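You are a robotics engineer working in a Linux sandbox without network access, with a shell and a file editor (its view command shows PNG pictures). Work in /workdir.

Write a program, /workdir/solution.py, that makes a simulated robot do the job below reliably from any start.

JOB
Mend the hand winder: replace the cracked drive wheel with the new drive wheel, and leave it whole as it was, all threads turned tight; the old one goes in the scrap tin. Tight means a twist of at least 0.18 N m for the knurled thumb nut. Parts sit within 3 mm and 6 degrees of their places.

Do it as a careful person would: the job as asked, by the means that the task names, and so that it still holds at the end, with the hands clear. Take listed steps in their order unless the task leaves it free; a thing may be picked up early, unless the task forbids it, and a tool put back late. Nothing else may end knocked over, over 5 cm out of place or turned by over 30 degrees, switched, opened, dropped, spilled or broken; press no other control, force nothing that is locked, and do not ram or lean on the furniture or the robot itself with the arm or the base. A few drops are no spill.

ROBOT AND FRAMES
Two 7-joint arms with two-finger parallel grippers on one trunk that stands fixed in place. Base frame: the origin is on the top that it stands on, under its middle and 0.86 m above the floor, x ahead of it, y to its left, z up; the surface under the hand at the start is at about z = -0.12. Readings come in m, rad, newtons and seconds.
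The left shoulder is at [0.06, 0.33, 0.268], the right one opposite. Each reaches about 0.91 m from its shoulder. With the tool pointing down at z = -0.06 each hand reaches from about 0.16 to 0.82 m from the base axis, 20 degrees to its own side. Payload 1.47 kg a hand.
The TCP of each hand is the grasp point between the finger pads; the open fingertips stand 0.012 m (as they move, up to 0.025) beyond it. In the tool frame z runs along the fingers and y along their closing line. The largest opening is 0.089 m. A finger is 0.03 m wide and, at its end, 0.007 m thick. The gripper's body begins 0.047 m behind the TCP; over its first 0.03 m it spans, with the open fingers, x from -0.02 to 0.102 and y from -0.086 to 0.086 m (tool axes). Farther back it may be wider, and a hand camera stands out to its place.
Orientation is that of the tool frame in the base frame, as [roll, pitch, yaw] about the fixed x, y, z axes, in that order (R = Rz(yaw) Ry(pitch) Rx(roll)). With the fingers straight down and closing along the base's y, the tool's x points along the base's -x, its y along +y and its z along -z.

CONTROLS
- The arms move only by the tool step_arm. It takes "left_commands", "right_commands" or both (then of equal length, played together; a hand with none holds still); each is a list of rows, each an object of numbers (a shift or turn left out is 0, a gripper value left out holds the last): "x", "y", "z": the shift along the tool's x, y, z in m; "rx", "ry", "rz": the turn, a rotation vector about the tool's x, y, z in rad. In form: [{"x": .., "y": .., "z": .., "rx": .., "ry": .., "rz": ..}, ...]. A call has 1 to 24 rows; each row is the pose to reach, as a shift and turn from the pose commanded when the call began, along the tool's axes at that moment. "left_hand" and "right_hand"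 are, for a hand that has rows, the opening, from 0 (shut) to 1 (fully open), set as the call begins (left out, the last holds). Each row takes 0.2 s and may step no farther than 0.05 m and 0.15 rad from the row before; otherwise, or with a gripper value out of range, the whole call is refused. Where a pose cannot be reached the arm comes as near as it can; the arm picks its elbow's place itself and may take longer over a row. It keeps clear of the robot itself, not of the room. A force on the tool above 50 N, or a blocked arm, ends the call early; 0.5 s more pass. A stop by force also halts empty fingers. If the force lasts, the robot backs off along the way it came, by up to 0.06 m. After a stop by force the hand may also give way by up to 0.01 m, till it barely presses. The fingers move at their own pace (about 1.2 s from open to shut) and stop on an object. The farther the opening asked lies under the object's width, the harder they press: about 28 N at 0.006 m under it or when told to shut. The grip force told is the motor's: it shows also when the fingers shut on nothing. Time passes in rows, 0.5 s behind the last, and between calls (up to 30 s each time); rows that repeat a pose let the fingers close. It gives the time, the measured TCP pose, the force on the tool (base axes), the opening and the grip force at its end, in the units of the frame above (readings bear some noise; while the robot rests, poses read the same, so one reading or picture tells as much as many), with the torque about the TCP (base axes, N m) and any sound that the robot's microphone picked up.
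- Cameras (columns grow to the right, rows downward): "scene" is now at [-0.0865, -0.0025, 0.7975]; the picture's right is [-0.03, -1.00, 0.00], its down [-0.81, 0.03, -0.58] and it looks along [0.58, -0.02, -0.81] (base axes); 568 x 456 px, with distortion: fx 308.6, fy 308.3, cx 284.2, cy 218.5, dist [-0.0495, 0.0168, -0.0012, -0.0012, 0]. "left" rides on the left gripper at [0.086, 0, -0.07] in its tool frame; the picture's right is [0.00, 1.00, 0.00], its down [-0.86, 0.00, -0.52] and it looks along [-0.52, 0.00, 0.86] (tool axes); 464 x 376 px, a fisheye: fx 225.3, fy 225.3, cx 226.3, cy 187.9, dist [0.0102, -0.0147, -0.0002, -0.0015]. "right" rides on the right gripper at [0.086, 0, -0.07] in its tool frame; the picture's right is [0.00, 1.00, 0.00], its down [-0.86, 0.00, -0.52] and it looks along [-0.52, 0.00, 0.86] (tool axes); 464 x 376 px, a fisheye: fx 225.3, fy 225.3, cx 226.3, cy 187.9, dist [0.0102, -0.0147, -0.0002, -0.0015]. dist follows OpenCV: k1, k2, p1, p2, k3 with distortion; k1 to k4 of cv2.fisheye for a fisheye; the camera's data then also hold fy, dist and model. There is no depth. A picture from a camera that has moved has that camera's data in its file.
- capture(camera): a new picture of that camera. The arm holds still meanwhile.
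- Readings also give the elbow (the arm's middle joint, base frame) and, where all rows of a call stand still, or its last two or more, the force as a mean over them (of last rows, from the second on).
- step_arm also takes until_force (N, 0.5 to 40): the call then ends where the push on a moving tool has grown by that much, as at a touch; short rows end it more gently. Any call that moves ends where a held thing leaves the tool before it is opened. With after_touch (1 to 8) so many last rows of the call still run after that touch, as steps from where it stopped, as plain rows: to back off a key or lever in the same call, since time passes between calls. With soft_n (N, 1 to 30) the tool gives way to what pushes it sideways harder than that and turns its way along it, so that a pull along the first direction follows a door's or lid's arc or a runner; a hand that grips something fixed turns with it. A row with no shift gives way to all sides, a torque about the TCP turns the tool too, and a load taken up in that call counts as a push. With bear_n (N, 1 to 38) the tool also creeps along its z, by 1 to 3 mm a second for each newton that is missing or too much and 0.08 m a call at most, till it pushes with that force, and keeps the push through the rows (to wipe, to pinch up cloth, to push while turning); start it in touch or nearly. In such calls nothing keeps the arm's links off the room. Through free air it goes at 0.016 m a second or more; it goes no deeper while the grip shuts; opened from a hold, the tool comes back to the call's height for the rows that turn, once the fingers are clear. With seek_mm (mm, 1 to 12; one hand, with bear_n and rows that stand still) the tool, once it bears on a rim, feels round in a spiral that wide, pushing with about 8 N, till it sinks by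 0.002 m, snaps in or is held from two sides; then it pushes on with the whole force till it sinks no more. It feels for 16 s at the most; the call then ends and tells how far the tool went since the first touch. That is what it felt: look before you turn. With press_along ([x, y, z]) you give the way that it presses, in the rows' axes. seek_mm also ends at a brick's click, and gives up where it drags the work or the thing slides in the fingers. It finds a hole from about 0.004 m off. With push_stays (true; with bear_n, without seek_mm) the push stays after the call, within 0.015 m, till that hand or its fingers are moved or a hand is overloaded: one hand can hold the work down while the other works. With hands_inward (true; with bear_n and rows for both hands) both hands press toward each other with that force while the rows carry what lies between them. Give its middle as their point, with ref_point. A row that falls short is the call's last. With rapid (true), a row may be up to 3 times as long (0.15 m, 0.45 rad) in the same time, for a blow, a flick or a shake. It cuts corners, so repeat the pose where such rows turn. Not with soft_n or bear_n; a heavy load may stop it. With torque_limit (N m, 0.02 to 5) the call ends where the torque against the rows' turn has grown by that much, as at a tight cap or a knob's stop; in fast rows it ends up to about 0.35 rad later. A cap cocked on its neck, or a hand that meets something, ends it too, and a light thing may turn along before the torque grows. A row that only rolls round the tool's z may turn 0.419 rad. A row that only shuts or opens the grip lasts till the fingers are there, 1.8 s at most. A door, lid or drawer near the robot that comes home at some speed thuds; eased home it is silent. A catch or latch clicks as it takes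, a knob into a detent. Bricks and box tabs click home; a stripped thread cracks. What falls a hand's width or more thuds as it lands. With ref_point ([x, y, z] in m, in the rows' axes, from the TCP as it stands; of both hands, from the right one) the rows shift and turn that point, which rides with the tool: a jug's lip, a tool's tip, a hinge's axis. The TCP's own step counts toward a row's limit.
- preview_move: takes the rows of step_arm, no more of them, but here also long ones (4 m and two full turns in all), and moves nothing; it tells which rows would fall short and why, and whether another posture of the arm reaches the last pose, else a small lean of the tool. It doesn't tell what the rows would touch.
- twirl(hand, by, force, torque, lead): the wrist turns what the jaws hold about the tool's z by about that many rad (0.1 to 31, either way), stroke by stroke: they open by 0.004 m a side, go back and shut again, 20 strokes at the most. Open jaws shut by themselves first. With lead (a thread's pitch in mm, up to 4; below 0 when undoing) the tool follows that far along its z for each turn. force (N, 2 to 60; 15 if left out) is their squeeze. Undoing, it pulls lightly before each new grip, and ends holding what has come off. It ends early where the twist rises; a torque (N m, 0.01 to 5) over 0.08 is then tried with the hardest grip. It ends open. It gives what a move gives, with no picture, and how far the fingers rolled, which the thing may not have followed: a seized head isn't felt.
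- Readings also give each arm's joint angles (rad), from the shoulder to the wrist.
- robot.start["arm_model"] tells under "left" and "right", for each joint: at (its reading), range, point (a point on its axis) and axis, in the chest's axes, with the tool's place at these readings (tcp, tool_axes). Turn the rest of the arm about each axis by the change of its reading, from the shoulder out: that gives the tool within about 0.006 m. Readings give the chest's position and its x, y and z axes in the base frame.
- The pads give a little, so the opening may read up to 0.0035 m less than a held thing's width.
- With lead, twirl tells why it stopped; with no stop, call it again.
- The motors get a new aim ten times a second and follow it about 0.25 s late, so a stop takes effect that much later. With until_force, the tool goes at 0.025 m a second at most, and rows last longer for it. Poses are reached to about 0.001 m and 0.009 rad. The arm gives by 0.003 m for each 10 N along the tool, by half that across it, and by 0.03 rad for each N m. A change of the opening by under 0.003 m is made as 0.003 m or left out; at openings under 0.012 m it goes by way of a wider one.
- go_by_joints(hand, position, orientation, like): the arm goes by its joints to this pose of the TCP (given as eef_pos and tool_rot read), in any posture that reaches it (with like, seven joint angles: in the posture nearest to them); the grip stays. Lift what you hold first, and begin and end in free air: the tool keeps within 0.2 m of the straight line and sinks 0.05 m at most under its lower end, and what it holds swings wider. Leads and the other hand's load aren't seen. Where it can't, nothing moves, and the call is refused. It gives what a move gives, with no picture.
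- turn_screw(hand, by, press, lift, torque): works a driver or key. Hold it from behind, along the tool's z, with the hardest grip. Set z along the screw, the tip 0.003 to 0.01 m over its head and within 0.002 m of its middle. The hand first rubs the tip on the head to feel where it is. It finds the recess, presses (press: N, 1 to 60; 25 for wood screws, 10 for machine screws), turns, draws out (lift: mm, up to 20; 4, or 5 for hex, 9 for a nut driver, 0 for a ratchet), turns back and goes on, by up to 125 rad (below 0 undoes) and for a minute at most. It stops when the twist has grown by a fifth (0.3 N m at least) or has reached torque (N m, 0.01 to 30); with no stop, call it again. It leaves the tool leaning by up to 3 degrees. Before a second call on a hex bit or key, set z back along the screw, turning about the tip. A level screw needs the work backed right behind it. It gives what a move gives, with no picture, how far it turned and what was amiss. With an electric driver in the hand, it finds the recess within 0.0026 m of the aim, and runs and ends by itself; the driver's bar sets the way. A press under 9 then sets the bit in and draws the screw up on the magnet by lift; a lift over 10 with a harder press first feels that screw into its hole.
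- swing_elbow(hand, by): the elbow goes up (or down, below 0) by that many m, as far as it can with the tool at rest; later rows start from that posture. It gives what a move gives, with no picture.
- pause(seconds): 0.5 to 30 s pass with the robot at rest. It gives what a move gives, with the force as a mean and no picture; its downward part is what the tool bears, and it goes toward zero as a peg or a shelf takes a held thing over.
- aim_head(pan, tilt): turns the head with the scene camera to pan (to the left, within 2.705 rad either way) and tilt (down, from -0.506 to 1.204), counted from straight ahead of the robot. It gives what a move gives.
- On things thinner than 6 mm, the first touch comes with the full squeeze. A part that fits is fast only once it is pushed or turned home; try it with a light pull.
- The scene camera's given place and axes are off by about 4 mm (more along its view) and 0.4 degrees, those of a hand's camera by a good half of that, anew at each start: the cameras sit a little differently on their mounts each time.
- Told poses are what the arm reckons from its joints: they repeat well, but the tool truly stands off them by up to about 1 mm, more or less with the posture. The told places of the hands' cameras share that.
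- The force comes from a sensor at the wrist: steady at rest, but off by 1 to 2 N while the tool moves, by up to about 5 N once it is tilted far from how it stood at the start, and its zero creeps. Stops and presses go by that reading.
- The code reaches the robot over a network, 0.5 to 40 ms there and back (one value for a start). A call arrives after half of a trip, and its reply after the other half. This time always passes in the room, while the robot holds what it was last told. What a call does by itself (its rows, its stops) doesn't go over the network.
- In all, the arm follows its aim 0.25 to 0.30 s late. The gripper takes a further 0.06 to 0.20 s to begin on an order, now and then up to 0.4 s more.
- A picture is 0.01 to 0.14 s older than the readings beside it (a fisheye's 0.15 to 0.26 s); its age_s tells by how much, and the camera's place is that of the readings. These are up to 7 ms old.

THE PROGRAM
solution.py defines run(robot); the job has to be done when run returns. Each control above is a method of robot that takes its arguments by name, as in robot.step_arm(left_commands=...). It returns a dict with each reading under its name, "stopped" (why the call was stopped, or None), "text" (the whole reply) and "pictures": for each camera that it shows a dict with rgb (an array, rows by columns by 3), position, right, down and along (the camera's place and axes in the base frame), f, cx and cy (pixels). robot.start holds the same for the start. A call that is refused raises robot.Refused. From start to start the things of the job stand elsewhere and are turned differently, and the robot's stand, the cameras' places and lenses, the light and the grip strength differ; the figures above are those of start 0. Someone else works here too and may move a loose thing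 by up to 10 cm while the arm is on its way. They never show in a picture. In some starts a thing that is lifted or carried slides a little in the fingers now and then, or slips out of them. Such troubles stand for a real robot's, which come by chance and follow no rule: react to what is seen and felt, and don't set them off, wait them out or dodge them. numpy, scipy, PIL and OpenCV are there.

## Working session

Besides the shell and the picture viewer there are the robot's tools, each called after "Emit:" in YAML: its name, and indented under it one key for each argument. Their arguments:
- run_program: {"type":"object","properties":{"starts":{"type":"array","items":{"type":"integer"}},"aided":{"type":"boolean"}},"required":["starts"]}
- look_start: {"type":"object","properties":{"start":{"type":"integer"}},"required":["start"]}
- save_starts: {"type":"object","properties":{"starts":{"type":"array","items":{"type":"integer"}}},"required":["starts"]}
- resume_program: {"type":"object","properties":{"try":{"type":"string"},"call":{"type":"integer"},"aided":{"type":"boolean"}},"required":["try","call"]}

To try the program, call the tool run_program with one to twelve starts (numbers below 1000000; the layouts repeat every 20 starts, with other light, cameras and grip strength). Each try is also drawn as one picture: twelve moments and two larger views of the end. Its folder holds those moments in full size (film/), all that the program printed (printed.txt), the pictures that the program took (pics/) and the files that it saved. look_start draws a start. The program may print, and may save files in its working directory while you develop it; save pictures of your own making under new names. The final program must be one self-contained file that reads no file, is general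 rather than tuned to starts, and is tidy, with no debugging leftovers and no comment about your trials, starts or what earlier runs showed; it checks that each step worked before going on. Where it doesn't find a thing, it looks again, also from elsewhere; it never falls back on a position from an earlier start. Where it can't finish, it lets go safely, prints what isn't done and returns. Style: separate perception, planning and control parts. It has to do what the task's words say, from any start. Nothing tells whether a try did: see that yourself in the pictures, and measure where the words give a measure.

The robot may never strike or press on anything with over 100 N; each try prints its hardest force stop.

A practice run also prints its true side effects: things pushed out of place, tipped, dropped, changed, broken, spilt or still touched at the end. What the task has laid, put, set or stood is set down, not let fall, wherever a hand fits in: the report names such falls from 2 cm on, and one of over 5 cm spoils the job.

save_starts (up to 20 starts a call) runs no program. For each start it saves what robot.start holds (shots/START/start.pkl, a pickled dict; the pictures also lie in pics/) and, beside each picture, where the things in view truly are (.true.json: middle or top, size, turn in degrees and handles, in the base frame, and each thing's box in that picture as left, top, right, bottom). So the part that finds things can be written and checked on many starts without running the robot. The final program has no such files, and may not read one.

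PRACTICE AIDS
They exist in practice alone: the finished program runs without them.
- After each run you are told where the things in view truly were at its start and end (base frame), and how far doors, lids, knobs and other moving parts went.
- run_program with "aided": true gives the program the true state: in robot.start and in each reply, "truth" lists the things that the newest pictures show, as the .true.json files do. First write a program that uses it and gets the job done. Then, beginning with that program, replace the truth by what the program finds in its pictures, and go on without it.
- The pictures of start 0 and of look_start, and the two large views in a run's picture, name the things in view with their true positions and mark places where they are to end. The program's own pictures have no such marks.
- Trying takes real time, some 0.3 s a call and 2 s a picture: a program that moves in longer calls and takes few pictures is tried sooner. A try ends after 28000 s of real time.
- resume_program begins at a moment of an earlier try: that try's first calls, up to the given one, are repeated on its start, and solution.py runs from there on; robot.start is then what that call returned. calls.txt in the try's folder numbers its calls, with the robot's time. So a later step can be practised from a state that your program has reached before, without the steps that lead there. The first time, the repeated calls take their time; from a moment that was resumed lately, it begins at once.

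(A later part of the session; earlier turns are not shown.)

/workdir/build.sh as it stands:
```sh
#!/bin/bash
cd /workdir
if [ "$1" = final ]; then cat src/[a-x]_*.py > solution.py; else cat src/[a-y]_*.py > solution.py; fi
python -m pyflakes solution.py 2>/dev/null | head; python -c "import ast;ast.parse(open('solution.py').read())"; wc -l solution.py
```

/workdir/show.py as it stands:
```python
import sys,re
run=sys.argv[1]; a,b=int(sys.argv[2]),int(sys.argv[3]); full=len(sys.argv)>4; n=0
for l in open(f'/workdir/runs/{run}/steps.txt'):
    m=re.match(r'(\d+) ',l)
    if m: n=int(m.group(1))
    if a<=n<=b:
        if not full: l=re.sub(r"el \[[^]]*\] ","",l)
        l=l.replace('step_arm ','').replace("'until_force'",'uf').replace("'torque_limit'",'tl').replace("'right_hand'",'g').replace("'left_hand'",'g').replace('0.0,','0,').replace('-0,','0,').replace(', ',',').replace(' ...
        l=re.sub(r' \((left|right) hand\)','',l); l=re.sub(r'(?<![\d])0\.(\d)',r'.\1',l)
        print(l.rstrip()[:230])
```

Emit:
resume_program:
  try: "021_start22"
  call: 344
  aided: true

```text
start 22: the program ran to its end; ended at 628 s after 42 calls; force stops 0; side effects: none; picture: runs/029_start22/film.png
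truly, at the start (base frame, m): large flywheel middle [0.382, 0.129, 0.05], turned -90.0 degrees; drive wheel middle [0.33, -0.121, 0.034], turned -56.0 degrees; bridge plate middle [0.382, 0.1, 0.052], turned -90.0 degrees; winding core middle [0.382, 0.071, 0.089], turned -90.0 degrees; knurled thumb nut middle [0.382, 0.19, 0.064], turned -90.0 degrees; knurled thumb nut middle [0.382, 0.01, 0.064], turned -90.0 degrees; hand crank middle [0.382, 0.129, 0.077], turned -90.0 degrees; scrap tin top [0.457, -0.15, 0.012], turned -90.0 degrees; scrap tin middle [0.457, -0.15, 0.022], turned -90.0 degrees; winder base middle [0.382, 0.1, 0.037], turned -90.0 degrees; mending board middle [0.372, 0.1, 0.004], turned -90.0 degrees; blue napkin middle [0.464, 0.525, 0.02], its own corners [[0.387, 0.591, 0.004], [0.379, 0.444, 0.006], [0.542, 0.441, 0.004], [0.546, 0.609, 0.022]], 41% lying open; napkin tray middle [0.377, 0.525, 0.02], turned -90.0 degrees; red napkin middle [0.287, 0.522, 0.022], its own corners [[0.207, 0.609, 0.004], [0.227, 0.441, 0.021], [0.373, 0.445, 0.006], [0.367, 0.602, 0.004]], 40% lying open; hand winder leaflet middle [0.642, 0.1, 0.133], turned -90.0 degrees
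truly, at the end (base frame, m): large flywheel middle [0.383, 0.129, 0.05], turned -90.0 degrees; drive wheel middle [0.383, 0.072, 0.052], turned -56.0 degrees; bridge plate middle [0.274, 0.139, 0.012], turned -90.0 degrees; winding core middle [0.274, -0.041, 0.039], turned 0.0 degrees; knurled thumb nut middle [0.333, 0.278, 0.016], turned -45.0 degrees; knurled thumb nut middle [0.373, -0.061, 0.016], turned -17.0 degrees; hand crank middle [0.504, -0.05, 0.027], turned 134.0 degrees; cracked drive wheel middle [0.46, -0.15, 0.038], turned -89.0 degrees; scrap tin top [0.457, -0.15, 0.012], turned -90.0 degrees; winder base middle [0.383, 0.1, 0.037], turned -90.0 degrees; mending board middle [0.372, 0.1, 0.004], turned -90.0 degrees; hand winder leaflet middle [0.642, 0.1, 0.133], turned -90.0 degrees; scrap tin middle [0.457, -0.15, 0.022], turned -90.0 degrees; red napkin middle [0.287, 0.522, 0.022], its own corners [[0.207, 0.609, 0.004], [0.227, 0.441, 0.021], [0.373, 0.445, 0.006], [0.367, 0.602, 0.004]], 40% lying open; napkin tray middle [0.377, 0.525, 0.02], turned -90.0 degrees; blue napkin middle [0.464, 0.525, 0.02], its own corners [[0.387, 0.591, 0.004], [0.379, 0.444, 0.006], [0.542, 0.441, 0.004], [0.546, 0.609, 0.022]], 41% lying open
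021_start22 346
{'core': 'LOOSE', 'crank': 'LOOSE', 'nut_a': 'LOOSE', 'nut_b': 'LOOSE', 'plate': 'LOOSE', 'old': 'SCRAPPED', 'new': 'SEATED'}
[42] end
```

```bash
cd /workdir && rm -rf src_bak4 && cp -r src src_bak4 && ./build.sh && cat rs.py && cat ev.py
```

```text
1974 solution.py
import sys,glob,re
for d in sorted(glob.glob(f'/workdir/runs/{sys.argv[1]}_*')):
    out=[]
    for l in open(d+'/steps.txt'):
        m=re.match(r'## @(\d+) (\w+) ?(.*)',l)
        if not m: continue
        n,k,r=m.groups()
        if k=='DROP': out.append(f"\n  @{n} DROP {r.split()[0][2:-2]}")
        elif k=='FOUND': s=re.search(r'(\w+) \[.*tilt (\d+)/(\d+)',r); out.append(f"{r.split(' [')[0].split()[-2]}:{s.group(1)[:3]}{s.group(3)}" if s else r[:40])
        elif k=='TROUBLE' and not (out and 'DROP' in out[-1]): out.append(f"\n  @{n} !{r}")
    print(d.split('/')[-1],*out)
# events in runs: slides in the fingers, things moved by someone, insert misses
import sys,glob,re,pickle,numpy as np
from scipy.spatial.transform import Rotation as Ro
N={'core':'winding core','crank':'hand crank','plate':'bridge plate','old':'cracked drive wheel','new':'drive wheel','nut_a':'knurled thumb nut','nut_b':'knurled thumb nut'}
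for d in sorted(glob.glob(f'/workdir/runs/{sys.argv[1]}_*')):
    out=[]; L=open(d+'/steps.txt').read().split('\n'); n=0
    for i,l in enumerate(L):
        m=re.match(r'(\d+) ',l); n=int(m[1]) if m else n
        if 'see_slide' in l and 'see_held' in L[i-1]:
            m=re.search(r"\('(.*?)', \((\[.*?\]), (\[.*?\])",L[i-1])
            if not m: out.append(f'{n} held? '+L[i-1][12:50])
            elif np.linalg.norm(eval(m[2]))>2.0 or np.linalg.norm(eval(m[3]))>25: out.append(f'{n} slide {m[1]} {m[2]} {m[3]}')
        if 'capture' in l and "'insert', 'look'" in l: out.append(f'{n} miss')
        if 'height_over_seat' in l:
            m=re.search(r"\('(.*?)', (.*?)\)",l)
            if m[2]=='None' or abs(float(m[2]))>2: out.append(f'{n} h {m[1]} {m[2]}')
    last={}; held=set()
    for e in pickle.load(open(d+'/log.pkl','rb')):
        if 'bench' not in e or not e['truth']: continue
        for t in e['truth']:
            if 'size' not in t or 'centre' not in t or 'nut' in t['name'] or 'napkin' in t['name']: continue
            c=np.array(t['centre']); p=last.get(t['name'])
            near='p' in e and np.linalg.norm(c-e['p'])<0.075
            if p is not None and not near and not p[1] and np.linalg.norm(c-p[0])>0.006: out.append(f"{e['name']} moved {t['name']} {np.round((c-p[0])*1e3).tolist()}")
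            last[t['name']]=(c,near)
    print(d.split('/')[-1],'; '.join(out))
```

Emit:
run_program:
  starts: [40,41,42,43,44,45,46,47,48,49]

```text
start 40: the program ran to its end; ended at 919 s after 534 calls; force stops 0; side effects: none; picture: runs/030_start40/film.png
truly, at the start (base frame, m): large flywheel middle [0.568, -0.129, -0.07], turned 90.0 degrees; drive wheel middle [0.687, 0.078, -0.086], turned -123.0 degrees; bridge plate middle [0.568, -0.1, -0.068], turned 90.0 degrees; winding core middle [0.568, -0.072, -0.031], turned 90.0 degrees; knurled thumb nut middle [0.568, -0.19, -0.056], turned 90.0 degrees; knurled thumb nut middle [0.568, -0.01, -0.056], turned 90.0 degrees; hand crank middle [0.568, -0.129, -0.043], turned 90.0 degrees; scrap tin top [0.493, 0.15, -0.108], turned 90.0 degrees; scrap tin middle [0.493, 0.15, -0.098], turned 90.0 degrees; winder base middle [0.568, -0.1, -0.083], turned 90.0 degrees; mending board middle [0.578, -0.1, -0.116], turned 90.0 degrees; hand winder leaflet middle [0.308, -0.1, 0.013], turned 90.0 degrees; blue napkin middle [0.486, -0.525, -0.1], its own corners [[0.562, -0.591, -0.116], [0.571, -0.444, -0.114], [0.407, -0.441, -0.116], [0.404, -0.609, -0.098]], 41% lying open; napkin tray middle [0.573, -0.525, -0.1], turned 90.0 degrees; red napkin middle [0.663, -0.522, -0.098], its own corners [[0.742, -0.609, -0.116], [0.723, -0.441, -0.099], [0.577, -0.445, -0.114], [0.582, -0.602, -0.116]], 40% lying open
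truly, at the end (base frame, m): large flywheel middle [0.566, -0.128, -0.07], turned 90.0 degrees; drive wheel middle [0.566, -0.07, -0.068], turned 148.0 degrees; bridge plate middle [0.566, -0.099, -0.068], turned 90.0 degrees; winding core middle [0.566, -0.07, -0.031], turned 91.0 degrees; knurled thumb nut middle [0.567, -0.189, -0.056], turned -25.0 degrees; knurled thumb nut middle [0.566, -0.009, -0.056], turned 171.0 degrees; hand crank middle [0.566, -0.128, -0.043], turned 90.0 degrees; cracked drive wheel middle [0.491, 0.152, -0.082], turned -48.0 degrees; scrap tin top [0.493, 0.15, -0.108], turned 90.0 degrees; blue napkin middle [0.486, -0.525, -0.1], its own corners [[0.562, -0.591, -0.116], [0.571, -0.444, -0.114], [0.407, -0.441, -0.116], [0.404, -0.609, -0.098]], 41% lying open; napkin tray middle [0.573, -0.525, -0.1], turned 90.0 degrees
The winder is mended.
[534] end

start 41: the program ran to its end; ended at 1020 s after 628 calls; force stops 0; side effects: none; picture: runs/030_start41/film.png
truly, at the start (base frame, m): large flywheel middle [0.568, -0.129, -0.07], turned 90.0 degrees; drive wheel middle [0.645, 0.18, -0.086], turned 126.0 degrees; bridge plate middle [0.568, -0.1, -0.068], turned 90.0 degrees; winding core middle [0.568, -0.072, -0.031], turned 90.0 degrees; knurled thumb nut middle [0.568, -0.19, -0.056], turned 90.0 degrees; knurled thumb nut middle [0.568, -0.01, -0.056], turned 90.0 degrees; hand crank middle [0.568, -0.129, -0.043], turned 90.0 degrees; scrap tin top [0.493, 0.15, -0.108], turned 90.0 degrees; scrap tin middle [0.493, 0.15, -0.098], turned 90.0 degrees; hand winder leaflet middle [0.308, -0.1, 0.013], turned 90.0 degrees; winder base middle [0.568, -0.1, -0.083], turned 90.0 degrees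; mending board middle [0.578, -0.1, -0.116], turned 90.0 degrees; blue napkin middle [0.486, -0.525, -0.1], its own corners [[0.562, -0.591, -0.116], [0.571, -0.444, -0.114], [0.407, -0.441, -0.116], [0.404, -0.609, -0.098]], 41% lying open; napkin tray middle [0.573, -0.525, -0.1], turned 90.0 degrees; red napkin middle [0.663, -0.522, -0.098], its own corners [[0.742, -0.609, -0.116], [0.723, -0.441, -0.099], [0.577, -0.445, -0.114], [0.582, -0.602, -0.116]], 40% lying open
truly, at the end (base frame, m): large flywheel middle [0.569, -0.13, -0.07], turned 90.0 degrees; drive wheel middle [0.569, -0.073, -0.068], turned 126.0 degrees; bridge plate middle [0.57, -0.102, -0.068], turned 90.0 degrees; winding core middle [0.569, -0.073, -0.031], turned 90.0 degrees; knurled thumb nut middle [0.569, -0.191, -0.056], turned -38.0 degrees; knurled thumb nut middle [0.569, -0.011, -0.056], turned 81.0 degrees; hand crank middle [0.569, -0.13, -0.043], turned 89.0 degrees; cracked drive wheel middle [0.493, 0.15, -0.082], turned -45.0 degrees; scrap tin top [0.494, 0.149, -0.108], turned 90.0 degrees; blue napkin middle [0.486, -0.525, -0.1], its own corners [[0.562, -0.591, -0.116], [0.571, -0.444, -0.114], [0.407, -0.441, -0.116], [0.404, -0.609, -0.098]], 41% lying open; napkin tray middle [0.573, -0.525, -0.1], turned 90.0 degrees
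Trouble as I tried to put on the thumb nut by the crank: the thumb nut by the crank does not go on
The winder is mended.
[628] end

start 42: the program ran to its end; ended at 847 s after 489 calls; force stops 0; side effects: none; picture: runs/030_start42/film.png
truly, at the start (base frame, m): large flywheel middle [0.382, 0.129, 0.05], turned -90.0 degrees; drive wheel middle [0.33, -0.121, 0.034], turned -56.0 degrees; bridge plate middle [0.382, 0.1, 0.052], turned -90.0 degrees; winding core middle [0.382, 0.071, 0.089], turned -90.0 degrees; knurled thumb nut middle [0.382, 0.19, 0.064], turned -90.0 degrees; knurled thumb nut middle [0.382, 0.01, 0.064], turned -90.0 degrees; hand crank middle [0.382, 0.129, 0.077], turned -90.0 degrees; scrap tin top [0.457, -0.15, 0.012], turned -90.0 degrees; scrap tin middle [0.457, -0.15, 0.022], turned -90.0 degrees; winder base middle [0.382, 0.1, 0.037], turned -90.0 degrees; mending board middle [0.372, 0.1, 0.004], turned -90.0 degrees; hand winder leaflet middle [0.642, 0.1, 0.133], turned -90.0 degrees; blue napkin middle [0.464, 0.525, 0.02], its own corners [[0.387, 0.591, 0.004], [0.379, 0.444, 0.006], [0.542, 0.441, 0.004], [0.546, 0.609, 0.022]], 41% lying open; napkin tray middle [0.377, 0.525, 0.02], turned -90.0 degrees; red napkin middle [0.287, 0.522, 0.022], its own corners [[0.207, 0.609, 0.004], [0.227, 0.441, 0.021], [0.373, 0.445, 0.006], [0.367, 0.602, 0.004]], 40% lying open
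truly, at the end (base frame, m): large flywheel middle [0.382, 0.129, 0.05], turned -90.0 degrees; bridge plate middle [0.382, 0.099, 0.052], turned -90.0 degrees; winding core middle [0.382, 0.072, 0.089], turned -90.0 degrees; knurled thumb nut middle [0.382, 0.19, 0.064], turned -77.0 degrees; knurled thumb nut middle [0.382, 0.01, 0.064], turned 136.0 degrees; hand crank middle [0.382, 0.129, 0.077], turned -90.0 degrees; cracked drive wheel middle [0.458, -0.151, 0.038], turned -4.0 degrees; scrap tin top [0.457, -0.15, 0.012], turned -90.0 degrees; red napkin middle [0.287, 0.522, 0.022], its own corners [[0.207, 0.609, 0.004], [0.227, 0.441, 0.021], [0.373, 0.445, 0.006], [0.367, 0.602, 0.004]], 40% lying open; napkin tray middle [0.377, 0.525, 0.02], turned -90.0 degrees; blue napkin middle [0.464, 0.525, 0.02], its own corners [[0.387, 0.591, 0.004], [0.379, 0.444, 0.006], [0.542, 0.441, 0.004], [0.546, 0.609, 0.022]], 41% lying open
Trouble as I tried to put on the hand crank: the fingers did not close on the hand crank
The winder is mended.
[489] end

start 43: the program ran to its end; ended at 930 s after 541 calls; force stops 0; side effects: none; picture: runs/030_start43/film.png
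truly, at the start (base frame, m): large flywheel middle [0.568, -0.129, -0.07], turned 90.0 degrees; drive wheel middle [0.707, 0.007, -0.086], turned -58.0 degrees; bridge plate middle [0.568, -0.1, -0.068], turned 90.0 degrees; winding core middle [0.568, -0.072, -0.031], turned 90.0 degrees; knurled thumb nut middle [0.568, -0.19, -0.056], turned 90.0 degrees; knurled thumb nut middle [0.568, -0.01, -0.056], turned 90.0 degrees; hand crank middle [0.568, -0.129, -0.043], turned 90.0 degrees; scrap tin top [0.543, 0.125, -0.108], turned 10.0 degrees; scrap tin middle [0.543, 0.125, -0.098], turned 10.0 degrees; winder base middle [0.568, -0.1, -0.083], turned 90.0 degrees; mending board middle [0.578, -0.1, -0.116], turned 90.0 degrees; blue napkin middle [0.486, -0.525, -0.1], its own corners [[0.562, -0.591, -0.116], [0.571, -0.444, -0.114], [0.407, -0.441, -0.116], [0.404, -0.609, -0.098]], 41% lying open; hand winder leaflet middle [0.302, -0.069, 0.013], turned 91.0 degrees; napkin tray middle [0.573, -0.525, -0.1], turned 90.0 degrees; red napkin middle [0.663, -0.522, -0.098], its own corners [[0.742, -0.609, -0.116], [0.723, -0.441, -0.099], [0.577, -0.445, -0.114], [0.582, -0.602, -0.116]], 40% lying open
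truly, at the end (base frame, m): large flywheel middle [0.567, -0.13, -0.07], turned 90.0 degrees; drive wheel middle [0.567, -0.072, -0.068], turned -148.0 degrees; bridge plate middle [0.567, -0.101, -0.068], turned 90.0 degrees; winding core middle [0.567, -0.071, -0.031], turned 90.0 degrees; knurled thumb nut middle [0.567, -0.191, -0.056], turned -29.0 degrees; knurled thumb nut middle [0.567, -0.011, -0.056], turned 54.0 degrees; hand crank middle [0.567, -0.13, -0.043], turned 91.0 degrees; cracked drive wheel middle [0.544, 0.124, -0.082], turned 101.0 degrees; scrap tin top [0.543, 0.125, -0.108], turned 10.0 degrees; blue napkin middle [0.486, -0.525, -0.1], its own corners [[0.562, -0.591, -0.116], [0.571, -0.444, -0.114], [0.407, -0.441, -0.116], [0.404, -0.609, -0.098]], 41% lying open; napkin tray middle [0.573, -0.525, -0.1], turned 90.0 degrees
Trouble as I tried to take off the thumb nut by the core: the thumb nut by the core slipped out of the fingers
Trouble as I tried to put on the thumb nut by the core: the fingers did not close on the thumb nut by the core
The winder is mended.
[541] end

start 44: the program ran to its end; ended at 900 s after 538 calls; force stops 0; side effects: none; picture: runs/030_start44/film.png
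truly, at the start (base frame, m): large flywheel middle [0.568, -0.129, -0.07], turned 90.0 degrees; drive wheel middle [0.609, 0.101, -0.086], turned -12.0 degrees; bridge plate middle [0.568, -0.1, -0.068], turned 90.0 degrees; winding core middle [0.568, -0.072, -0.031], turned 90.0 degrees; knurled thumb nut middle [0.568, -0.19, -0.056], turned 90.0 degrees; knurled thumb nut middle [0.568, -0.01, -0.056], turned 90.0 degrees; hand crank middle [0.568, -0.129, -0.043], turned 90.0 degrees; scrap tin top [0.493, 0.15, -0.108], turned 90.0 degrees; scrap tin middle [0.493, 0.15, -0.098], turned 90.0 degrees; hand winder leaflet middle [0.308, -0.1, 0.013], turned 90.0 degrees; winder base middle [0.568, -0.1, -0.083], turned 90.0 degrees; mending board middle [0.578, -0.1, -0.116], turned 90.0 degrees; blue napkin middle [0.486, -0.525, -0.1], its own corners [[0.562, -0.591, -0.116], [0.571, -0.444, -0.114], [0.407, -0.441, -0.116], [0.404, -0.609, -0.098]], 41% lying open; napkin tray middle [0.573, -0.525, -0.1], turned 90.0 degrees; red napkin middle [0.663, -0.522, -0.098], its own corners [[0.742, -0.609, -0.116], [0.723, -0.441, -0.099], [0.577, -0.445, -0.114], [0.582, -0.602, -0.116]], 40% lying open
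truly, at the end (base frame, m): large flywheel middle [0.57, -0.128, -0.07], turned 90.0 degrees; drive wheel middle [0.569, -0.071, -0.068], turned -13.0 degrees; bridge plate middle [0.57, -0.099, -0.068], turned 90.0 degrees; winding core middle [0.569, -0.071, -0.031], turned 90.0 degrees; knurled thumb nut middle [0.569, -0.19, -0.056], turned -27.0 degrees; knurled thumb nut middle [0.569, -0.01, -0.056], turned 82.0 degrees; hand crank middle [0.57, -0.128, -0.043], turned 89.0 degrees; cracked drive wheel middle [0.492, 0.151, -0.082], turned -45.0 degrees; scrap tin top [0.494, 0.15, -0.108], turned 90.0 degrees; blue napkin middle [0.486, -0.525, -0.1], its own corners [[0.562, -0.591, -0.116], [0.571, -0.444, -0.114], [0.407, -0.441, -0.116], [0.404, -0.609, -0.098]], 41% lying open; napkin tray middle [0.573, -0.525, -0.1], turned 90.0 degrees
The winder is mended.
[538] end

start 45: the program ran to its end; ended at 875 s after 487 calls; force stops 0; side effects: none; picture: runs/030_start45/film.png
truly, at the start (base frame, m): large flywheel middle [0.332, 0.129, 0.05], turned -90.0 degrees; drive wheel middle [0.264, -0.049, 0.034], turned -179.0 degrees; bridge plate middle [0.332, 0.1, 0.052], turned -90.0 degrees; winding core middle [0.332, 0.072, 0.089], turned -90.0 degrees; knurled thumb nut middle [0.332, 0.19, 0.064], turned -90.0 degrees; knurled thumb nut middle [0.332, 0.01, 0.064], turned -90.0 degrees; hand crank middle [0.332, 0.129, 0.077], turned -90.0 degrees; scrap tin top [0.407, -0.15, 0.012], turned -90.0 degrees; hand winder leaflet middle [0.592, 0.1, 0.133], turned -90.0 degrees; scrap tin middle [0.407, -0.15, 0.022], turned -90.0 degrees; winder base middle [0.332, 0.1, 0.037], turned -90.0 degrees; blue napkin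 middle [0.414, 0.525, 0.02], its own corners [[0.337, 0.591, 0.004], [0.329, 0.444, 0.006], [0.492, 0.441, 0.004], [0.495, 0.609, 0.022]], 41% lying open; mending board middle [0.322, 0.1, 0.004], turned -90.0 degrees; napkin tray middle [0.327, 0.525, 0.02], turned -90.0 degrees; red napkin middle [0.237, 0.522, 0.022], its own corners [[0.157, 0.609, 0.004], [0.177, 0.441, 0.021], [0.323, 0.445, 0.006], [0.317, 0.602, 0.004]], 40% lying open
truly, at the end (base frame, m): large flywheel middle [0.334, 0.129, 0.05], turned -90.0 degrees; bridge plate middle [0.334, 0.1, 0.052], turned -90.0 degrees; winding core middle [0.334, 0.072, 0.089], turned -91.0 degrees; knurled thumb nut middle [0.333, 0.191, 0.064], turned -177.0 degrees; knurled thumb nut middle [0.333, 0.011, 0.064], turned -93.0 degrees; hand crank middle [0.334, 0.129, 0.077], turned -90.0 degrees; cracked drive wheel middle [0.409, -0.151, 0.038], turned -90.0 degrees; scrap tin top [0.407, -0.15, 0.012], turned -90.0 degrees; blue napkin middle [0.414, 0.525, 0.02], its own corners [[0.337, 0.591, 0.004], [0.329, 0.444, 0.006], [0.492, 0.441, 0.004], [0.495, 0.609, 0.022]], 41% lying open; napkin tray middle [0.327, 0.525, 0.02], turned -90.0 degrees; red napkin middle [0.237, 0.522, 0.022], its own corners [[0.157, 0.609, 0.004], [0.177, 0.441, 0.021], [0.323, 0.445, 0.006], [0.317, 0.602, 0.004]], 40% lying open
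Trouble as I tried to take off the bridge plate: the bridge plate slipped out of the fingers
The winder is mended.
[487] end

start 46: the program ran to its end; ended at 821 s after 462 calls; force stops 0; side effects: none; picture: runs/030_start46/film.png
truly, at the start (base frame, m): large flywheel middle [0.332, 0.129, 0.05], turned -90.0 degrees; drive wheel middle [0.214, -0.068, 0.034], turned -103.0 degrees; bridge plate middle [0.332, 0.1, 0.052], turned -90.0 degrees; winding core middle [0.332, 0.072, 0.089], turned -90.0 degrees; knurled thumb nut middle [0.332, 0.19, 0.064], turned -90.0 degrees; knurled thumb nut middle [0.332, 0.01, 0.064], turned -90.0 degrees; hand crank middle [0.332, 0.129, 0.077], turned -90.0 degrees; scrap tin top [0.407, -0.15, 0.012], turned -90.0 degrees; scrap tin middle [0.407, -0.15, 0.022], turned -90.0 degrees; hand winder leaflet middle [0.595, 0.074, 0.133], turned -89.0 degrees; winder base middle [0.332, 0.1, 0.037], turned -90.0 degrees; mending board middle [0.322, 0.1, 0.004], turned -90.0 degrees; blue napkin middle [0.414, 0.525, 0.02], its own corners [[0.337, 0.591, 0.004], [0.329, 0.444, 0.006], [0.492, 0.441, 0.004], [0.495, 0.609, 0.022]], 41% lying open; napkin tray middle [0.327, 0.525, 0.02], turned -90.0 degrees; red napkin middle [0.237, 0.522, 0.022], its own corners [[0.157, 0.609, 0.004], [0.177, 0.441, 0.021], [0.323, 0.445, 0.006], [0.317, 0.602, 0.004]], 40% lying open
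truly, at the end (base frame, m): large flywheel middle [0.332, 0.13, 0.05], turned -90.0 degrees; bridge plate middle [0.332, 0.101, 0.052], turned -90.0 degrees; winding core middle [0.333, 0.072, 0.089], turned -90.0 degrees; knurled thumb nut middle [0.332, 0.191, 0.064], turned 48.0 degrees; knurled thumb nut middle [0.333, 0.011, 0.064], turned -85.0 degrees; hand crank middle [0.332, 0.13, 0.077], turned -90.0 degrees; cracked drive wheel middle [0.407, -0.148, 0.038], turned 0.0 degrees; scrap tin top [0.407, -0.15, 0.012], turned -90.0 degrees; blue napkin middle [0.414, 0.525, 0.02], its own corners [[0.337, 0.591, 0.004], [0.329, 0.444, 0.006], [0.492, 0.441, 0.004], [0.495, 0.609, 0.022]], 41% lying open; napkin tray middle [0.327, 0.525, 0.02], turned -90.0 degrees; red napkin middle [0.237, 0.522, 0.022], its own corners [[0.157, 0.609, 0.004], [0.177, 0.441, 0.021], [0.323, 0.445, 0.006], [0.317, 0.602, 0.004]], 40% lying open
The winder is mended.
[462] end

start 47: the program ran to its end; ended at 1006 s after 638 calls; force stops 0; side effects: none; picture: runs/030_start47/film.png
truly, at the start (base frame, m): large flywheel middle [0.332, 0.129, 0.05], turned -90.0 degrees; drive wheel middle [0.237, -0.058, 0.034], turned -144.0 degrees; bridge plate middle [0.332, 0.1, 0.052], turned -90.0 degrees; winding core middle [0.332, 0.071, 0.089], turned -90.0 degrees; knurled thumb nut middle [0.332, 0.19, 0.064], turned -90.0 degrees; knurled thumb nut middle [0.332, 0.01, 0.064], turned -90.0 degrees; hand crank middle [0.332, 0.129, 0.077], turned -90.0 degrees; scrap tin top [0.407, -0.15, 0.012], turned -90.0 degrees; scrap tin middle [0.407, -0.15, 0.022], turned -90.0 degrees; hand winder leaflet middle [0.598, 0.055, 0.133], turned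 -89.0 degrees; winder base middle [0.332, 0.1, 0.037], turned -90.0 degrees; blue napkin middle [0.414, 0.525, 0.02], its own corners [[0.337, 0.591, 0.004], [0.329, 0.444, 0.006], [0.492, 0.441, 0.004], [0.496, 0.609, 0.022]], 41% lying open; mending board middle [0.322, 0.1, 0.004], turned -90.0 degrees; napkin tray middle [0.327, 0.525, 0.02], turned -90.0 degrees; red napkin middle [0.237, 0.522, 0.022], its own corners [[0.157, 0.609, 0.004], [0.177, 0.441, 0.021], [0.323, 0.445, 0.006], [0.317, 0.602, 0.004]], 40% lying open
truly, at the end (base frame, m): large flywheel middle [0.332, 0.129, 0.05], turned -90.0 degrees; bridge plate middle [0.333, 0.1, 0.052], turned -90.0 degrees; winding core middle [0.333, 0.072, 0.089], turned -90.0 degrees; knurled thumb nut middle [0.332, 0.19, 0.064], turned 124.0 degrees; knurled thumb nut middle [0.332, 0.01, 0.064], turned -91.0 degrees; hand crank middle [0.332, 0.129, 0.077], turned -90.0 degrees; cracked drive wheel middle [0.409, -0.149, 0.038], turned -90.0 degrees; scrap tin top [0.407, -0.15, 0.012], turned -90.0 degrees; blue napkin middle [0.414, 0.525, 0.02], its own corners [[0.337, 0.591, 0.004], [0.329, 0.444, 0.006], [0.492, 0.441, 0.004], [0.496, 0.609, 0.022]], 41% lying open; napkin tray middle [0.327, 0.525, 0.02], turned -90.0 degrees; red napkin middle [0.237, 0.522, 0.022], its own corners [[0.157, 0.609, 0.004], [0.177, 0.441, 0.021], [0.323, 0.445, 0.006], [0.317, 0.602, 0.004]], 40% lying open
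Trouble as I tried to put on the thumb nut by the crank: the thumb nut by the crank does not go on
The winder is mended.
[638] end

start 48: the program ran to its end; ended at 1272 s after 788 calls; force stops 0; side effects: none; picture: runs/030_start48/film.png
truly, at the start (base frame, m): large flywheel middle [0.568, -0.129, -0.07], turned 90.0 degrees; drive wheel middle [0.634, 0.046, -0.086], turned 175.0 degrees; bridge plate middle [0.568, -0.1, -0.068], turned 90.0 degrees; winding core middle [0.568, -0.072, -0.031], turned 90.0 degrees; knurled thumb nut middle [0.568, -0.19, -0.056], turned 90.0 degrees; knurled thumb nut middle [0.568, -0.01, -0.056], turned 90.0 degrees; hand crank middle [0.568, -0.129, -0.043], turned 90.0 degrees; scrap tin top [0.493, 0.15, -0.108], turned 90.0 degrees; scrap tin middle [0.493, 0.15, -0.098], turned 90.0 degrees; hand winder leaflet middle [0.3, -0.085, 0.013], turned 90.0 degrees; blue napkin middle [0.486, -0.525, -0.1], its own corners [[0.562, -0.591, -0.116], [0.571, -0.444, -0.114], [0.407, -0.441, -0.116], [0.404, -0.609, -0.098]], 41% lying open; napkin tray middle [0.573, -0.525, -0.1], turned 90.0 degrees; winder base middle [0.568, -0.1, -0.083], turned 90.0 degrees; red napkin middle [0.663, -0.522, -0.098], its own corners [[0.742, -0.609, -0.116], [0.723, -0.441, -0.099], [0.577, -0.445, -0.114], [0.582, -0.602, -0.116]], 40% lying open; mending board middle [0.578, -0.1, -0.116], turned 90.0 degrees
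truly, at the end (base frame, m): large flywheel middle [0.568, -0.129, -0.07], turned 90.0 degrees; drive wheel middle [0.568, -0.071, -0.068], turned 174.0 degrees; bridge plate middle [0.568, -0.099, -0.068], turned 89.0 degrees; winding core middle [0.568, -0.071, -0.031], turned -16.0 degrees; knurled thumb nut middle [0.568, -0.19, -0.056], turned -64.0 degrees; knurled thumb nut middle [0.568, -0.01, -0.056], turned 89.0 degrees; hand crank middle [0.568, -0.129, -0.043], turned 91.0 degrees; cracked drive wheel middle [0.492, 0.151, -0.082], turned -45.0 degrees; scrap tin top [0.493, 0.15, -0.108], turned 90.0 degrees; blue napkin middle [0.486, -0.525, -0.1], its own corners [[0.562, -0.591, -0.116], [0.571, -0.444, -0.114], [0.407, -0.441, -0.116], [0.404, -0.609, -0.098]], 41% lying open; napkin tray middle [0.573, -0.525, -0.1], turned 90.0 degrees
Trouble as I tried to take off the thumb nut by the crank: the thumb nut by the crank did not come to stand where it should
Trouble as I tried to take off the thumb nut by the crank: the thumb nut by the crank slipped out of the fingers
Trouble as I tried to put on the thumb nut by the crank: the thumb nut by the crank does not go on
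Trouble as I tried to put on the winding core: the fingers did not close on the winding core
The winder is mended.
[788] end

start 49: the program ran to its end; ended at 825 s after 468 calls; force stops 0; side effects: none; picture: runs/030_start49/film.png
truly, at the start (base frame, m): large flywheel middle [0.382, 0.129, 0.05], turned -90.0 degrees; drive wheel middle [0.2, -0.123, 0.031], turned -33.0 degrees; bridge plate middle [0.382, 0.1, 0.052], turned -90.0 degrees; winding core middle [0.382, 0.072, 0.089], turned -90.0 degrees; knurled thumb nut middle [0.382, 0.19, 0.064], turned -90.0 degrees; knurled thumb nut middle [0.382, 0.01, 0.064], turned -90.0 degrees; hand crank middle [0.382, 0.129, 0.077], turned -90.0 degrees; cracked drive wheel middle [0.382, 0.072, 0.052], turned -90.0 degrees; scrap tin top [0.457, -0.15, 0.012], turned -90.0 degrees; scrap tin middle [0.457, -0.15, 0.022], turned -90.0 degrees; winder base middle [0.382, 0.1, 0.037], turned -90.0 degrees; mending board middle [0.372, 0.1, 0.004], turned -90.0 degrees; hand winder leaflet middle [0.646, 0.099, 0.133], turned -89.0 degrees; red napkin middle [0.287, 0.522, 0.022], its own corners [[0.207, 0.609, 0.004], [0.227, 0.441, 0.021], [0.373, 0.445, 0.006], [0.367, 0.602, 0.004]], 40% lying open; napkin tray middle [0.377, 0.525, 0.02], turned -90.0 degrees; blue napkin middle [0.464, 0.525, 0.02], its own corners [[0.387, 0.591, 0.004], [0.379, 0.444, 0.006], [0.542, 0.441, 0.004], [0.545, 0.609, 0.022]], 41% lying open
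truly, at the end (base frame, m): large flywheel middle [0.382, 0.131, 0.05], turned -90.0 degrees; bridge plate middle [0.382, 0.103, 0.052], turned -90.0 degrees; winding core middle [0.383, 0.073, 0.089], turned -90.0 degrees; knurled thumb nut middle [0.382, 0.192, 0.064], turned -143.0 degrees; knurled thumb nut middle [0.382, 0.012, 0.064], turned 95.0 degrees; hand crank middle [0.382, 0.131, 0.077], turned -89.0 degrees; cracked drive wheel middle [0.458, -0.149, 0.038], turned 0.0 degrees; scrap tin top [0.457, -0.149, 0.012], turned -90.0 degrees; red napkin middle [0.287, 0.522, 0.022], its own corners [[0.207, 0.609, 0.004], [0.227, 0.441, 0.021], [0.373, 0.445, 0.006], [0.367, 0.602, 0.004]], 40% lying open; napkin tray middle [0.377, 0.525, 0.02], turned -90.0 degrees; blue napkin middle [0.464, 0.525, 0.02], its own corners [[0.387, 0.591, 0.004], [0.379, 0.444, 0.006], [0.542, 0.441, 0.004], [0.545, 0.609, 0.022]], 41% lying open
The winder is mended.
[468] end
```

```bash
cd /workdir && python rs.py 030; python ev.py 030; grep -c "torque asked" runs/030_*/steps.txt
```

```text
030_start40
030_start41 
  @402 !the thumb nut by the crank does not go on thumb nut by the crank LOOSE [181.8, -12
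030_start42 
  @402 !the fingers did not close on the hand crank hand crank LOOSE [86.0, 115.6, 0.1] 
030_start43 
  @188 !the thumb nut by the core slipped out of the fingers thumb nut by the core LOOSE [-79.4, -112 
  @404 !the fingers did not close on the thumb nut by the core thumb nut by the core LOOSE [16.7, -91.1
030_start44
030_start45 
  @206 !the bridge plate slipped out of the fingers bridge plate LOOSE [199.2, -11.6, 0.4] 
030_start46
030_start47 
  @370 !the thumb nut by the crank does not go on thumb nut by the crank LOOSE [178.1, -30
030_start48 new drive wheel LOOSE [-146.9, 66.3, -1. 
  @153 !the thumb nut by the crank did not come to stand where it should 
  @175 !the thumb nut by the crank slipped out of the fingers thumb nut by the crank FALLEN [168.4, 48 thumb nut by the crank FALLEN [163.2, -7 thumb nut by the crank LOOSE [169.7, -75 
  @518 !the thumb nut by the crank does not go on thumb nut by the crank LOOSE [178.2, 8.0 
  @736 !the fingers did not close on the winding core winding core LOOSE [-156.6, -68.8, -0.4]
030_start49
030_start40 187 slide thumb nut by the core [-0.2, -2.0, -0.5] [-1.1, -0.8, -0.1]; 340 slide thumb nut by the crank [2.0, 1.4, -0.7] [1.0, -3.0, 0.4]; 348 miss; 355 miss; 412 slide thumb nut by the core [2.1, 1.7, -0.6] [0.4, -3.4, -0.2]; 420 miss; 427 miss
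030_start41 338 slide thumb nut by the crank [-0.5, 0.1, -2.2] [1.0, 0.2, 0.7]; 346 miss; 353 miss; 360 miss; 367 miss; 374 miss; 381 miss; 388 miss; 395 miss; 402 miss
030_start42 
030_start43 133 slide thumb nut by the crank [-1.3, 1.4, -0.6] [0.7, 1.2, 0.2]; 355 slide thumb nut by the crank [1.6, -1.4, 0.1] [-0.1, -1.8, 0.2]; 439 slide thumb nut by the core [1.8, -1.3, -0.0] [-0.4, -2.6, 0.1]
030_start44 55 slide winding core [0.2, -2.1, -0.5] [-4.4, -1.3, 1.0]; 134 slide thumb nut by the crank [1.4, -1.9, -0.4] [-0.3, -2.6, 0.3]; 189 slide thumb nut by the core [1.6, -1.6, -0.7] [-0.5, -2.4, -0.1]; 404 slide thumb nut by the core [-0.9, 2.8, 0.2] [0.2, 1.0, -0.6]; 412 miss; 419 miss; 426 miss; 433 miss; 522 slide winding core [1.2, 1.7, -0.6] [0.6, 0.8, 0.2]
030_start45 383 slide thumb nut by the core [-0.3, 0.2, -2.1] [-0.1, -0.9, -0.2]
030_start46 
030_start47 185 slide thumb nut by the core [1.4, -0.8, -1.5] [-0.9, -3.0, -0.5]; 314 miss; 321 miss; 328 miss; 335 miss; 342 miss; 349 miss; 356 miss; 363 miss; 370 miss; 441 miss; 448 miss; 455 miss; 515 miss; 522 miss; 529 miss
030_start48 462 miss; 469 miss; 476 miss; 483 miss; 490 miss; 497 miss; 504 miss; 511 miss; 518 miss; 647 miss; 654 miss; 711 slide hand crank [-0.7, 0.8, -0.1] [0.7, 8.3, -101.4]; 773 slide winding core [2.2, -0.3, -0.7] [-6.5, 0.7, 0.4]
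030_start49 310 miss; 317 miss
runs/030_start40/steps.txt:2
runs/030_start41/steps.txt:2
runs/030_start42/steps.txt:2
runs/030_start43/steps.txt:2
runs/030_start44/steps.txt:2
runs/030_start45/steps.txt:2
runs/030_start46/steps.txt:2
runs/030_start47/steps.txt:2
runs/030_start48/steps.txt:2
runs/030_start49/steps.txt:2
```

```bash
cd /workdir && python show.py 030_start41 322 360 | cut -c1-260
```

```text
322 544.9 r 7 [-.0004,.0004,.0001,-.0044,-.0059,.8341] -> [.5377,-.1713,-.0045] [3.138,.004,.63] q7 -.304 F [1.1,.6,-.9] T [-.09,.16,.02] gap .0644
323 546.0 r 3 [-.0908,.022,.0008,.0006,.0061,.1105] {g: .518} -> [.4766,-.2424,-.0047] [3.135,-.007,.522] q7 -.325 F [.4,.1,-.5] T [-.03,.07,.02] gap .0465
324 546.8 r 1 [0,0,0,0,0,.0] -> [.4768,-.2422,-.005] [3.135,-.005,.522] q7 -.325 F [1.0,.8,-.9] T [-.12,.14,.02] gap .0465
325 capture right ['put_on','take','find','look']
## see_part (True,'thumb nut by the crank',[478.4,-243.4,-111.8],'') cpu .3
326 547.9 r 1 [.0005,.0015,0,.0035,-.0026,.0024] -> [.4785,-.2436,-.005] [3.14,.002,.522] q7 -.335 F [1.0,.7,-1.0] T [-.1,.16,.03] gap .0465
327 552.7 r 21 [0,-.0005,.073,-.0015,.0044,.0025] {uf: 5} -> [.4787,-.2436,-.0783] [-3.142,-.004,.52] q7 -.342 F [.7,.5,-.6] T [-.06,.12,.02] gap .0465
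328 553.9 r 3 [-.0003,-.0004,.0057,-.0027,-.0016,.0004] {uf: 5} -> [.4776,-.2433,-.0835] [3.14,-.004,.52] q7 -.34 F [.6,.4,-.7] T [-.05,.09,.02] gap .0465
329 555.5 r 1 [0,0,0,0,0,.0] {g: .0} -> [.4775,-.2433,-.0836] [3.14,-.004,.52] q7 -.34 F [.5,.5,-.5] T [-.06,.08,.03] gap .026
330 556.3 r 1 [0,0,0,0,0,.0] -> [.4775,-.2433,-.0836] [3.14,-.004,.52] q7 -.34 F [.6,.4,-.5] T [-.04,.09,.02] gap .026
331 capture right ['g','put_on','take','look']
## see_held ('thumb nut by the crank',([-.4,.2,-.0],[0,0,-.1]),'') cpu .0
## see_held ('thumb nut by the crank',([-1.3,.3,1.3],[-.1,3.2,.0]),'') cpu .0
332 558.3 r 7 [0,0,-.012,0,0,-.0] {uf: 7} -> [.4771,-.2433,-.0717] [3.14,-.004,.52] q7 -.339 F [.7,.4,-1.4] T [-.06,.11,.02] gap .026
333 559.3 r 2 [.0003,.0001,-.0701,0,0,.0] -> [.477,-.2435,-.0018] [-3.142,-.004,.52] q7 -.33 F [.9,.5,-1.4] T [-.08,.13,.02] gap .026
334 560.3 r 2 [.0585,.0197,0,.0004,-.004,.0015] -> [.538,-.2316,-.0017] [3.135,.003,.511] q7 -.309 F [.6,.3,-1.7] T [-.04,.08,.02] gap .026
335 563.7 r 14 [-.0003,-.0003,-.0001,.0018,.0082,-1.8438] -> [.5377,-.2317,-.002] [-3.14,-.004,2.358] q7 -1.943 F [.8,.6,-1.1] T [-.08,.13,.02] gap .026
336 564.7 r 2 [-.0343,.0511,-.0006,-.0001,-.0024,.0044] -> [.5979,-.2186,-.0] [3.14,.001,2.358] q7 -1.944 F [.7,.4,-1.5] T [-.05,.1,.01] gap .026
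337 565.5 r 1 [0,0,0,0,0,.0] -> [.5974,-.2189,-.0003] [3.14,.002,2.356] q7 -1.944 F [.7,.3,-1.5] T [-.04,.11,.02] gap .026
338 capture right ['g','put_on','peek','look']
## see_held ('thumb nut by the crank',([-.5,.1,-2.2],[1.0,.2,.7]),'') cpu .0
## see_slide (True,'thumb nut by the crank','') cpu .0
## see_winder (True,'[570.4,-100.8,-111.8] -90.09 ') cpu .4
339 566.9 r 1 [.0394,.0004,.0034,.0021,.0034,.0004] -> [.5704,-.1908,-.0039] [3.14,0,2.354] q7 -1.868 F [.8,.9,-1.2] T [-.11,.13,.02] gap .026
## insert thumb nut by the crank
340 569.5 r 9 [.0004,-.0004,.0169,.0021,.0014,-.0016] {uf: 5} -> [.5702,-.1913,-.0207] [-3.14,-.004,2.352] q7 -1.861 F [1.0,.4,-1.3] T [-.05,.16,.02] gap .026
341 570.5 r 2 [.0006,.0001,.0036,-.0011,-.0026,-.0036] {uf: 5} -> [.5695,-.191,-.0246] [3.14,.002,2.361] q7 -1.857 F [1.0,.3,-1.5] T [-.04,.15,.03] gap .026
342 571.5 r 2 [-.0001,.0004,.0027,.0021,.0034,.0054] {uf: 5} -> [.5697,-.1906,-.0268] [-3.138,-.007,2.353] q7 -1.855 F [.8,.6,-1.3] T [-.09,.12,.03] gap .026
343 572.4 r 8 [-.0004,0,.016,-.0031,-.0056,-.0026] {uf: 3} -> [.5696,-.1902,-.0275] [-3.138,-.007,2.353] q7 -1.854 F [-2.4,.6,-1.1] T [-.17,.15,.02] gap .026 row 2: TOUCH; ,as far along as the tool got
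344 573.8 r 4 [-.0006,-.0003,-.0067,-.0031,-.0056,-.0026] {uf: 15} -> [.5702,-.1907,-.0207] [3.14,.002,2.353] q7 -1.852 F [.8,.3,-1.4] T [-.05,.11,.02] gap .026
345 574.6 r 1 [0,0,0,0,0,.0] -> [.5698,-.1905,-.0208] [3.14,.002,2.353] q7 -1.852 F [.7,.2,-1.4] T [-.03,.1,.02] gap .026
346 capture right ['put_on','g','insert','look']
## see_held ('thumb nut by the crank',([.4,0,-.2],[.2,-.3,.1]),'') cpu .0
## see_slide (True,'thumb nut by the crank','') cpu .0
347 575.5 r 1 [-.0016,-.0002,0,.0021,.0034,-.0026] {uf: 5} -> [.5708,-.1918,-.0208] [3.14,.002,2.362] q7 -1.862 F [.9,.3,-1.4] T [-.05,.13,.02] gap .026
348 576.5 r 2 [.0001,0,.0035,.0021,.0034,.0064] {uf: 5} -> [.5709,-.192,-.0234] [-3.138,-.005,2.352] q7 -1.859 F [.7,.6,-1.3] T [-.09,.11,.02] gap .026
349 577.4 r 2 [.0003,.0001,.0039,-.0031,-.0036,-.0036] {uf: 5} -> [.5711,-.1918,-.0266] [3.138,.002,2.353] q7 -1.85 F [1.5,.5,.5] T [-.08,.12,.03] gap .026
350 578.4 r 9 [.0003,-.0003,.0162,.0041,.0034,-.0026] {uf: 3} -> [.5707,-.1918,-.0266] [-3.142,0,2.353] q7 -1.85 F [.6,.5,.1] T [-.09,.15,.03] gap .026 row 2: TOUCH; ,as far along as the tool got
351 579.7 r 3 [0,.0001,-.0058,.0009,.0014,-.0026] {uf: 15} -> [.5711,-.1919,-.0207] [-3.14,-.004,2.358] q7 -1.864 F [.7,.7,-1.7] T [-.11,.1,.02] gap .026
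352 580.5 r 1 [0,0,0,0,0,.0] -> [.571,-.1918,-.0209] [-3.14,-.002,2.356] q7 -1.861 F [.8,.9,-1.5] T [-.13,.12,.02] gap .026
353 capture right ['put_on','g','insert','look']
## see_held ('thumb nut by the crank',([.2,.3,-.1],[.2,-.4,-.0]),'') cpu .0
## see_slide (True,'thumb nut by the crank','') cpu .0
354 581.5 r 2 [.0028,-.0001,-.0001,-.0011,-.0006,.0004] {uf: 5} -> [.5692,-.1896,-.0203] [-3.14,-.002,2.356] q7 -1.855 F [.5,.6,-1.5] T [-.08,.07,.02] gap .026
355 582.5 r 2 [0,-.0004,.004,-.0011,-.0006,.0004] {uf: 5} -> [.5685,-.1901,-.0244] [-3.14,-.002,2.356] q7 -1.852 F [1.1,.6,-1.6] T [-.09,.17,.03] gap .026
356 583.5 r 2 [-.0002,.0005,.0029,-.0011,-.0006,.0004] {uf: 5} -> [.5693,-.1901,-.0275] [-3.14,-.002,2.356] q7 -1.85 F [.5,.5,-1.5] T [-.1,.12,.03] gap .026
357 584.6 r 8 [.0004,-.0001,.0153,-.0011,-.0006,.0004] {uf: 3} -> [.569,-.1904,-.0297] [-3.14,-.002,2.356] q7 -1.85 F [.6,.6,-.9] T [-.11,.16,.03] gap .026 row 3: TOUCH; ,as far along as the tool got
358 586.2 r 5 [.0004,.0003,-.0089,-.0011,-.0006,.0004] {uf: 15} -> [.5691,-.1893,-.0206] [3.138,0,2.359] q7 -1.854 F [.9,.6,-1.5] T [-.08,.14,.02] gap .026
359 587.0 r 1 [0,0,0,0,0,.0] -> [.5694,-.1895,-.0206] [3.138,0,2.358] q7 -1.854 F [.9,.4,-1.7] T [-.06,.13,.02] gap .026
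360 capture right ['put_on','g','insert','look']
## see_held ('thumb nut by the crank',([.5,-.1,-.4],[-.1,-.4,-.0]),'') cpu .0
## see_slide (True,'thumb nut by the crank','') cpu .0
```

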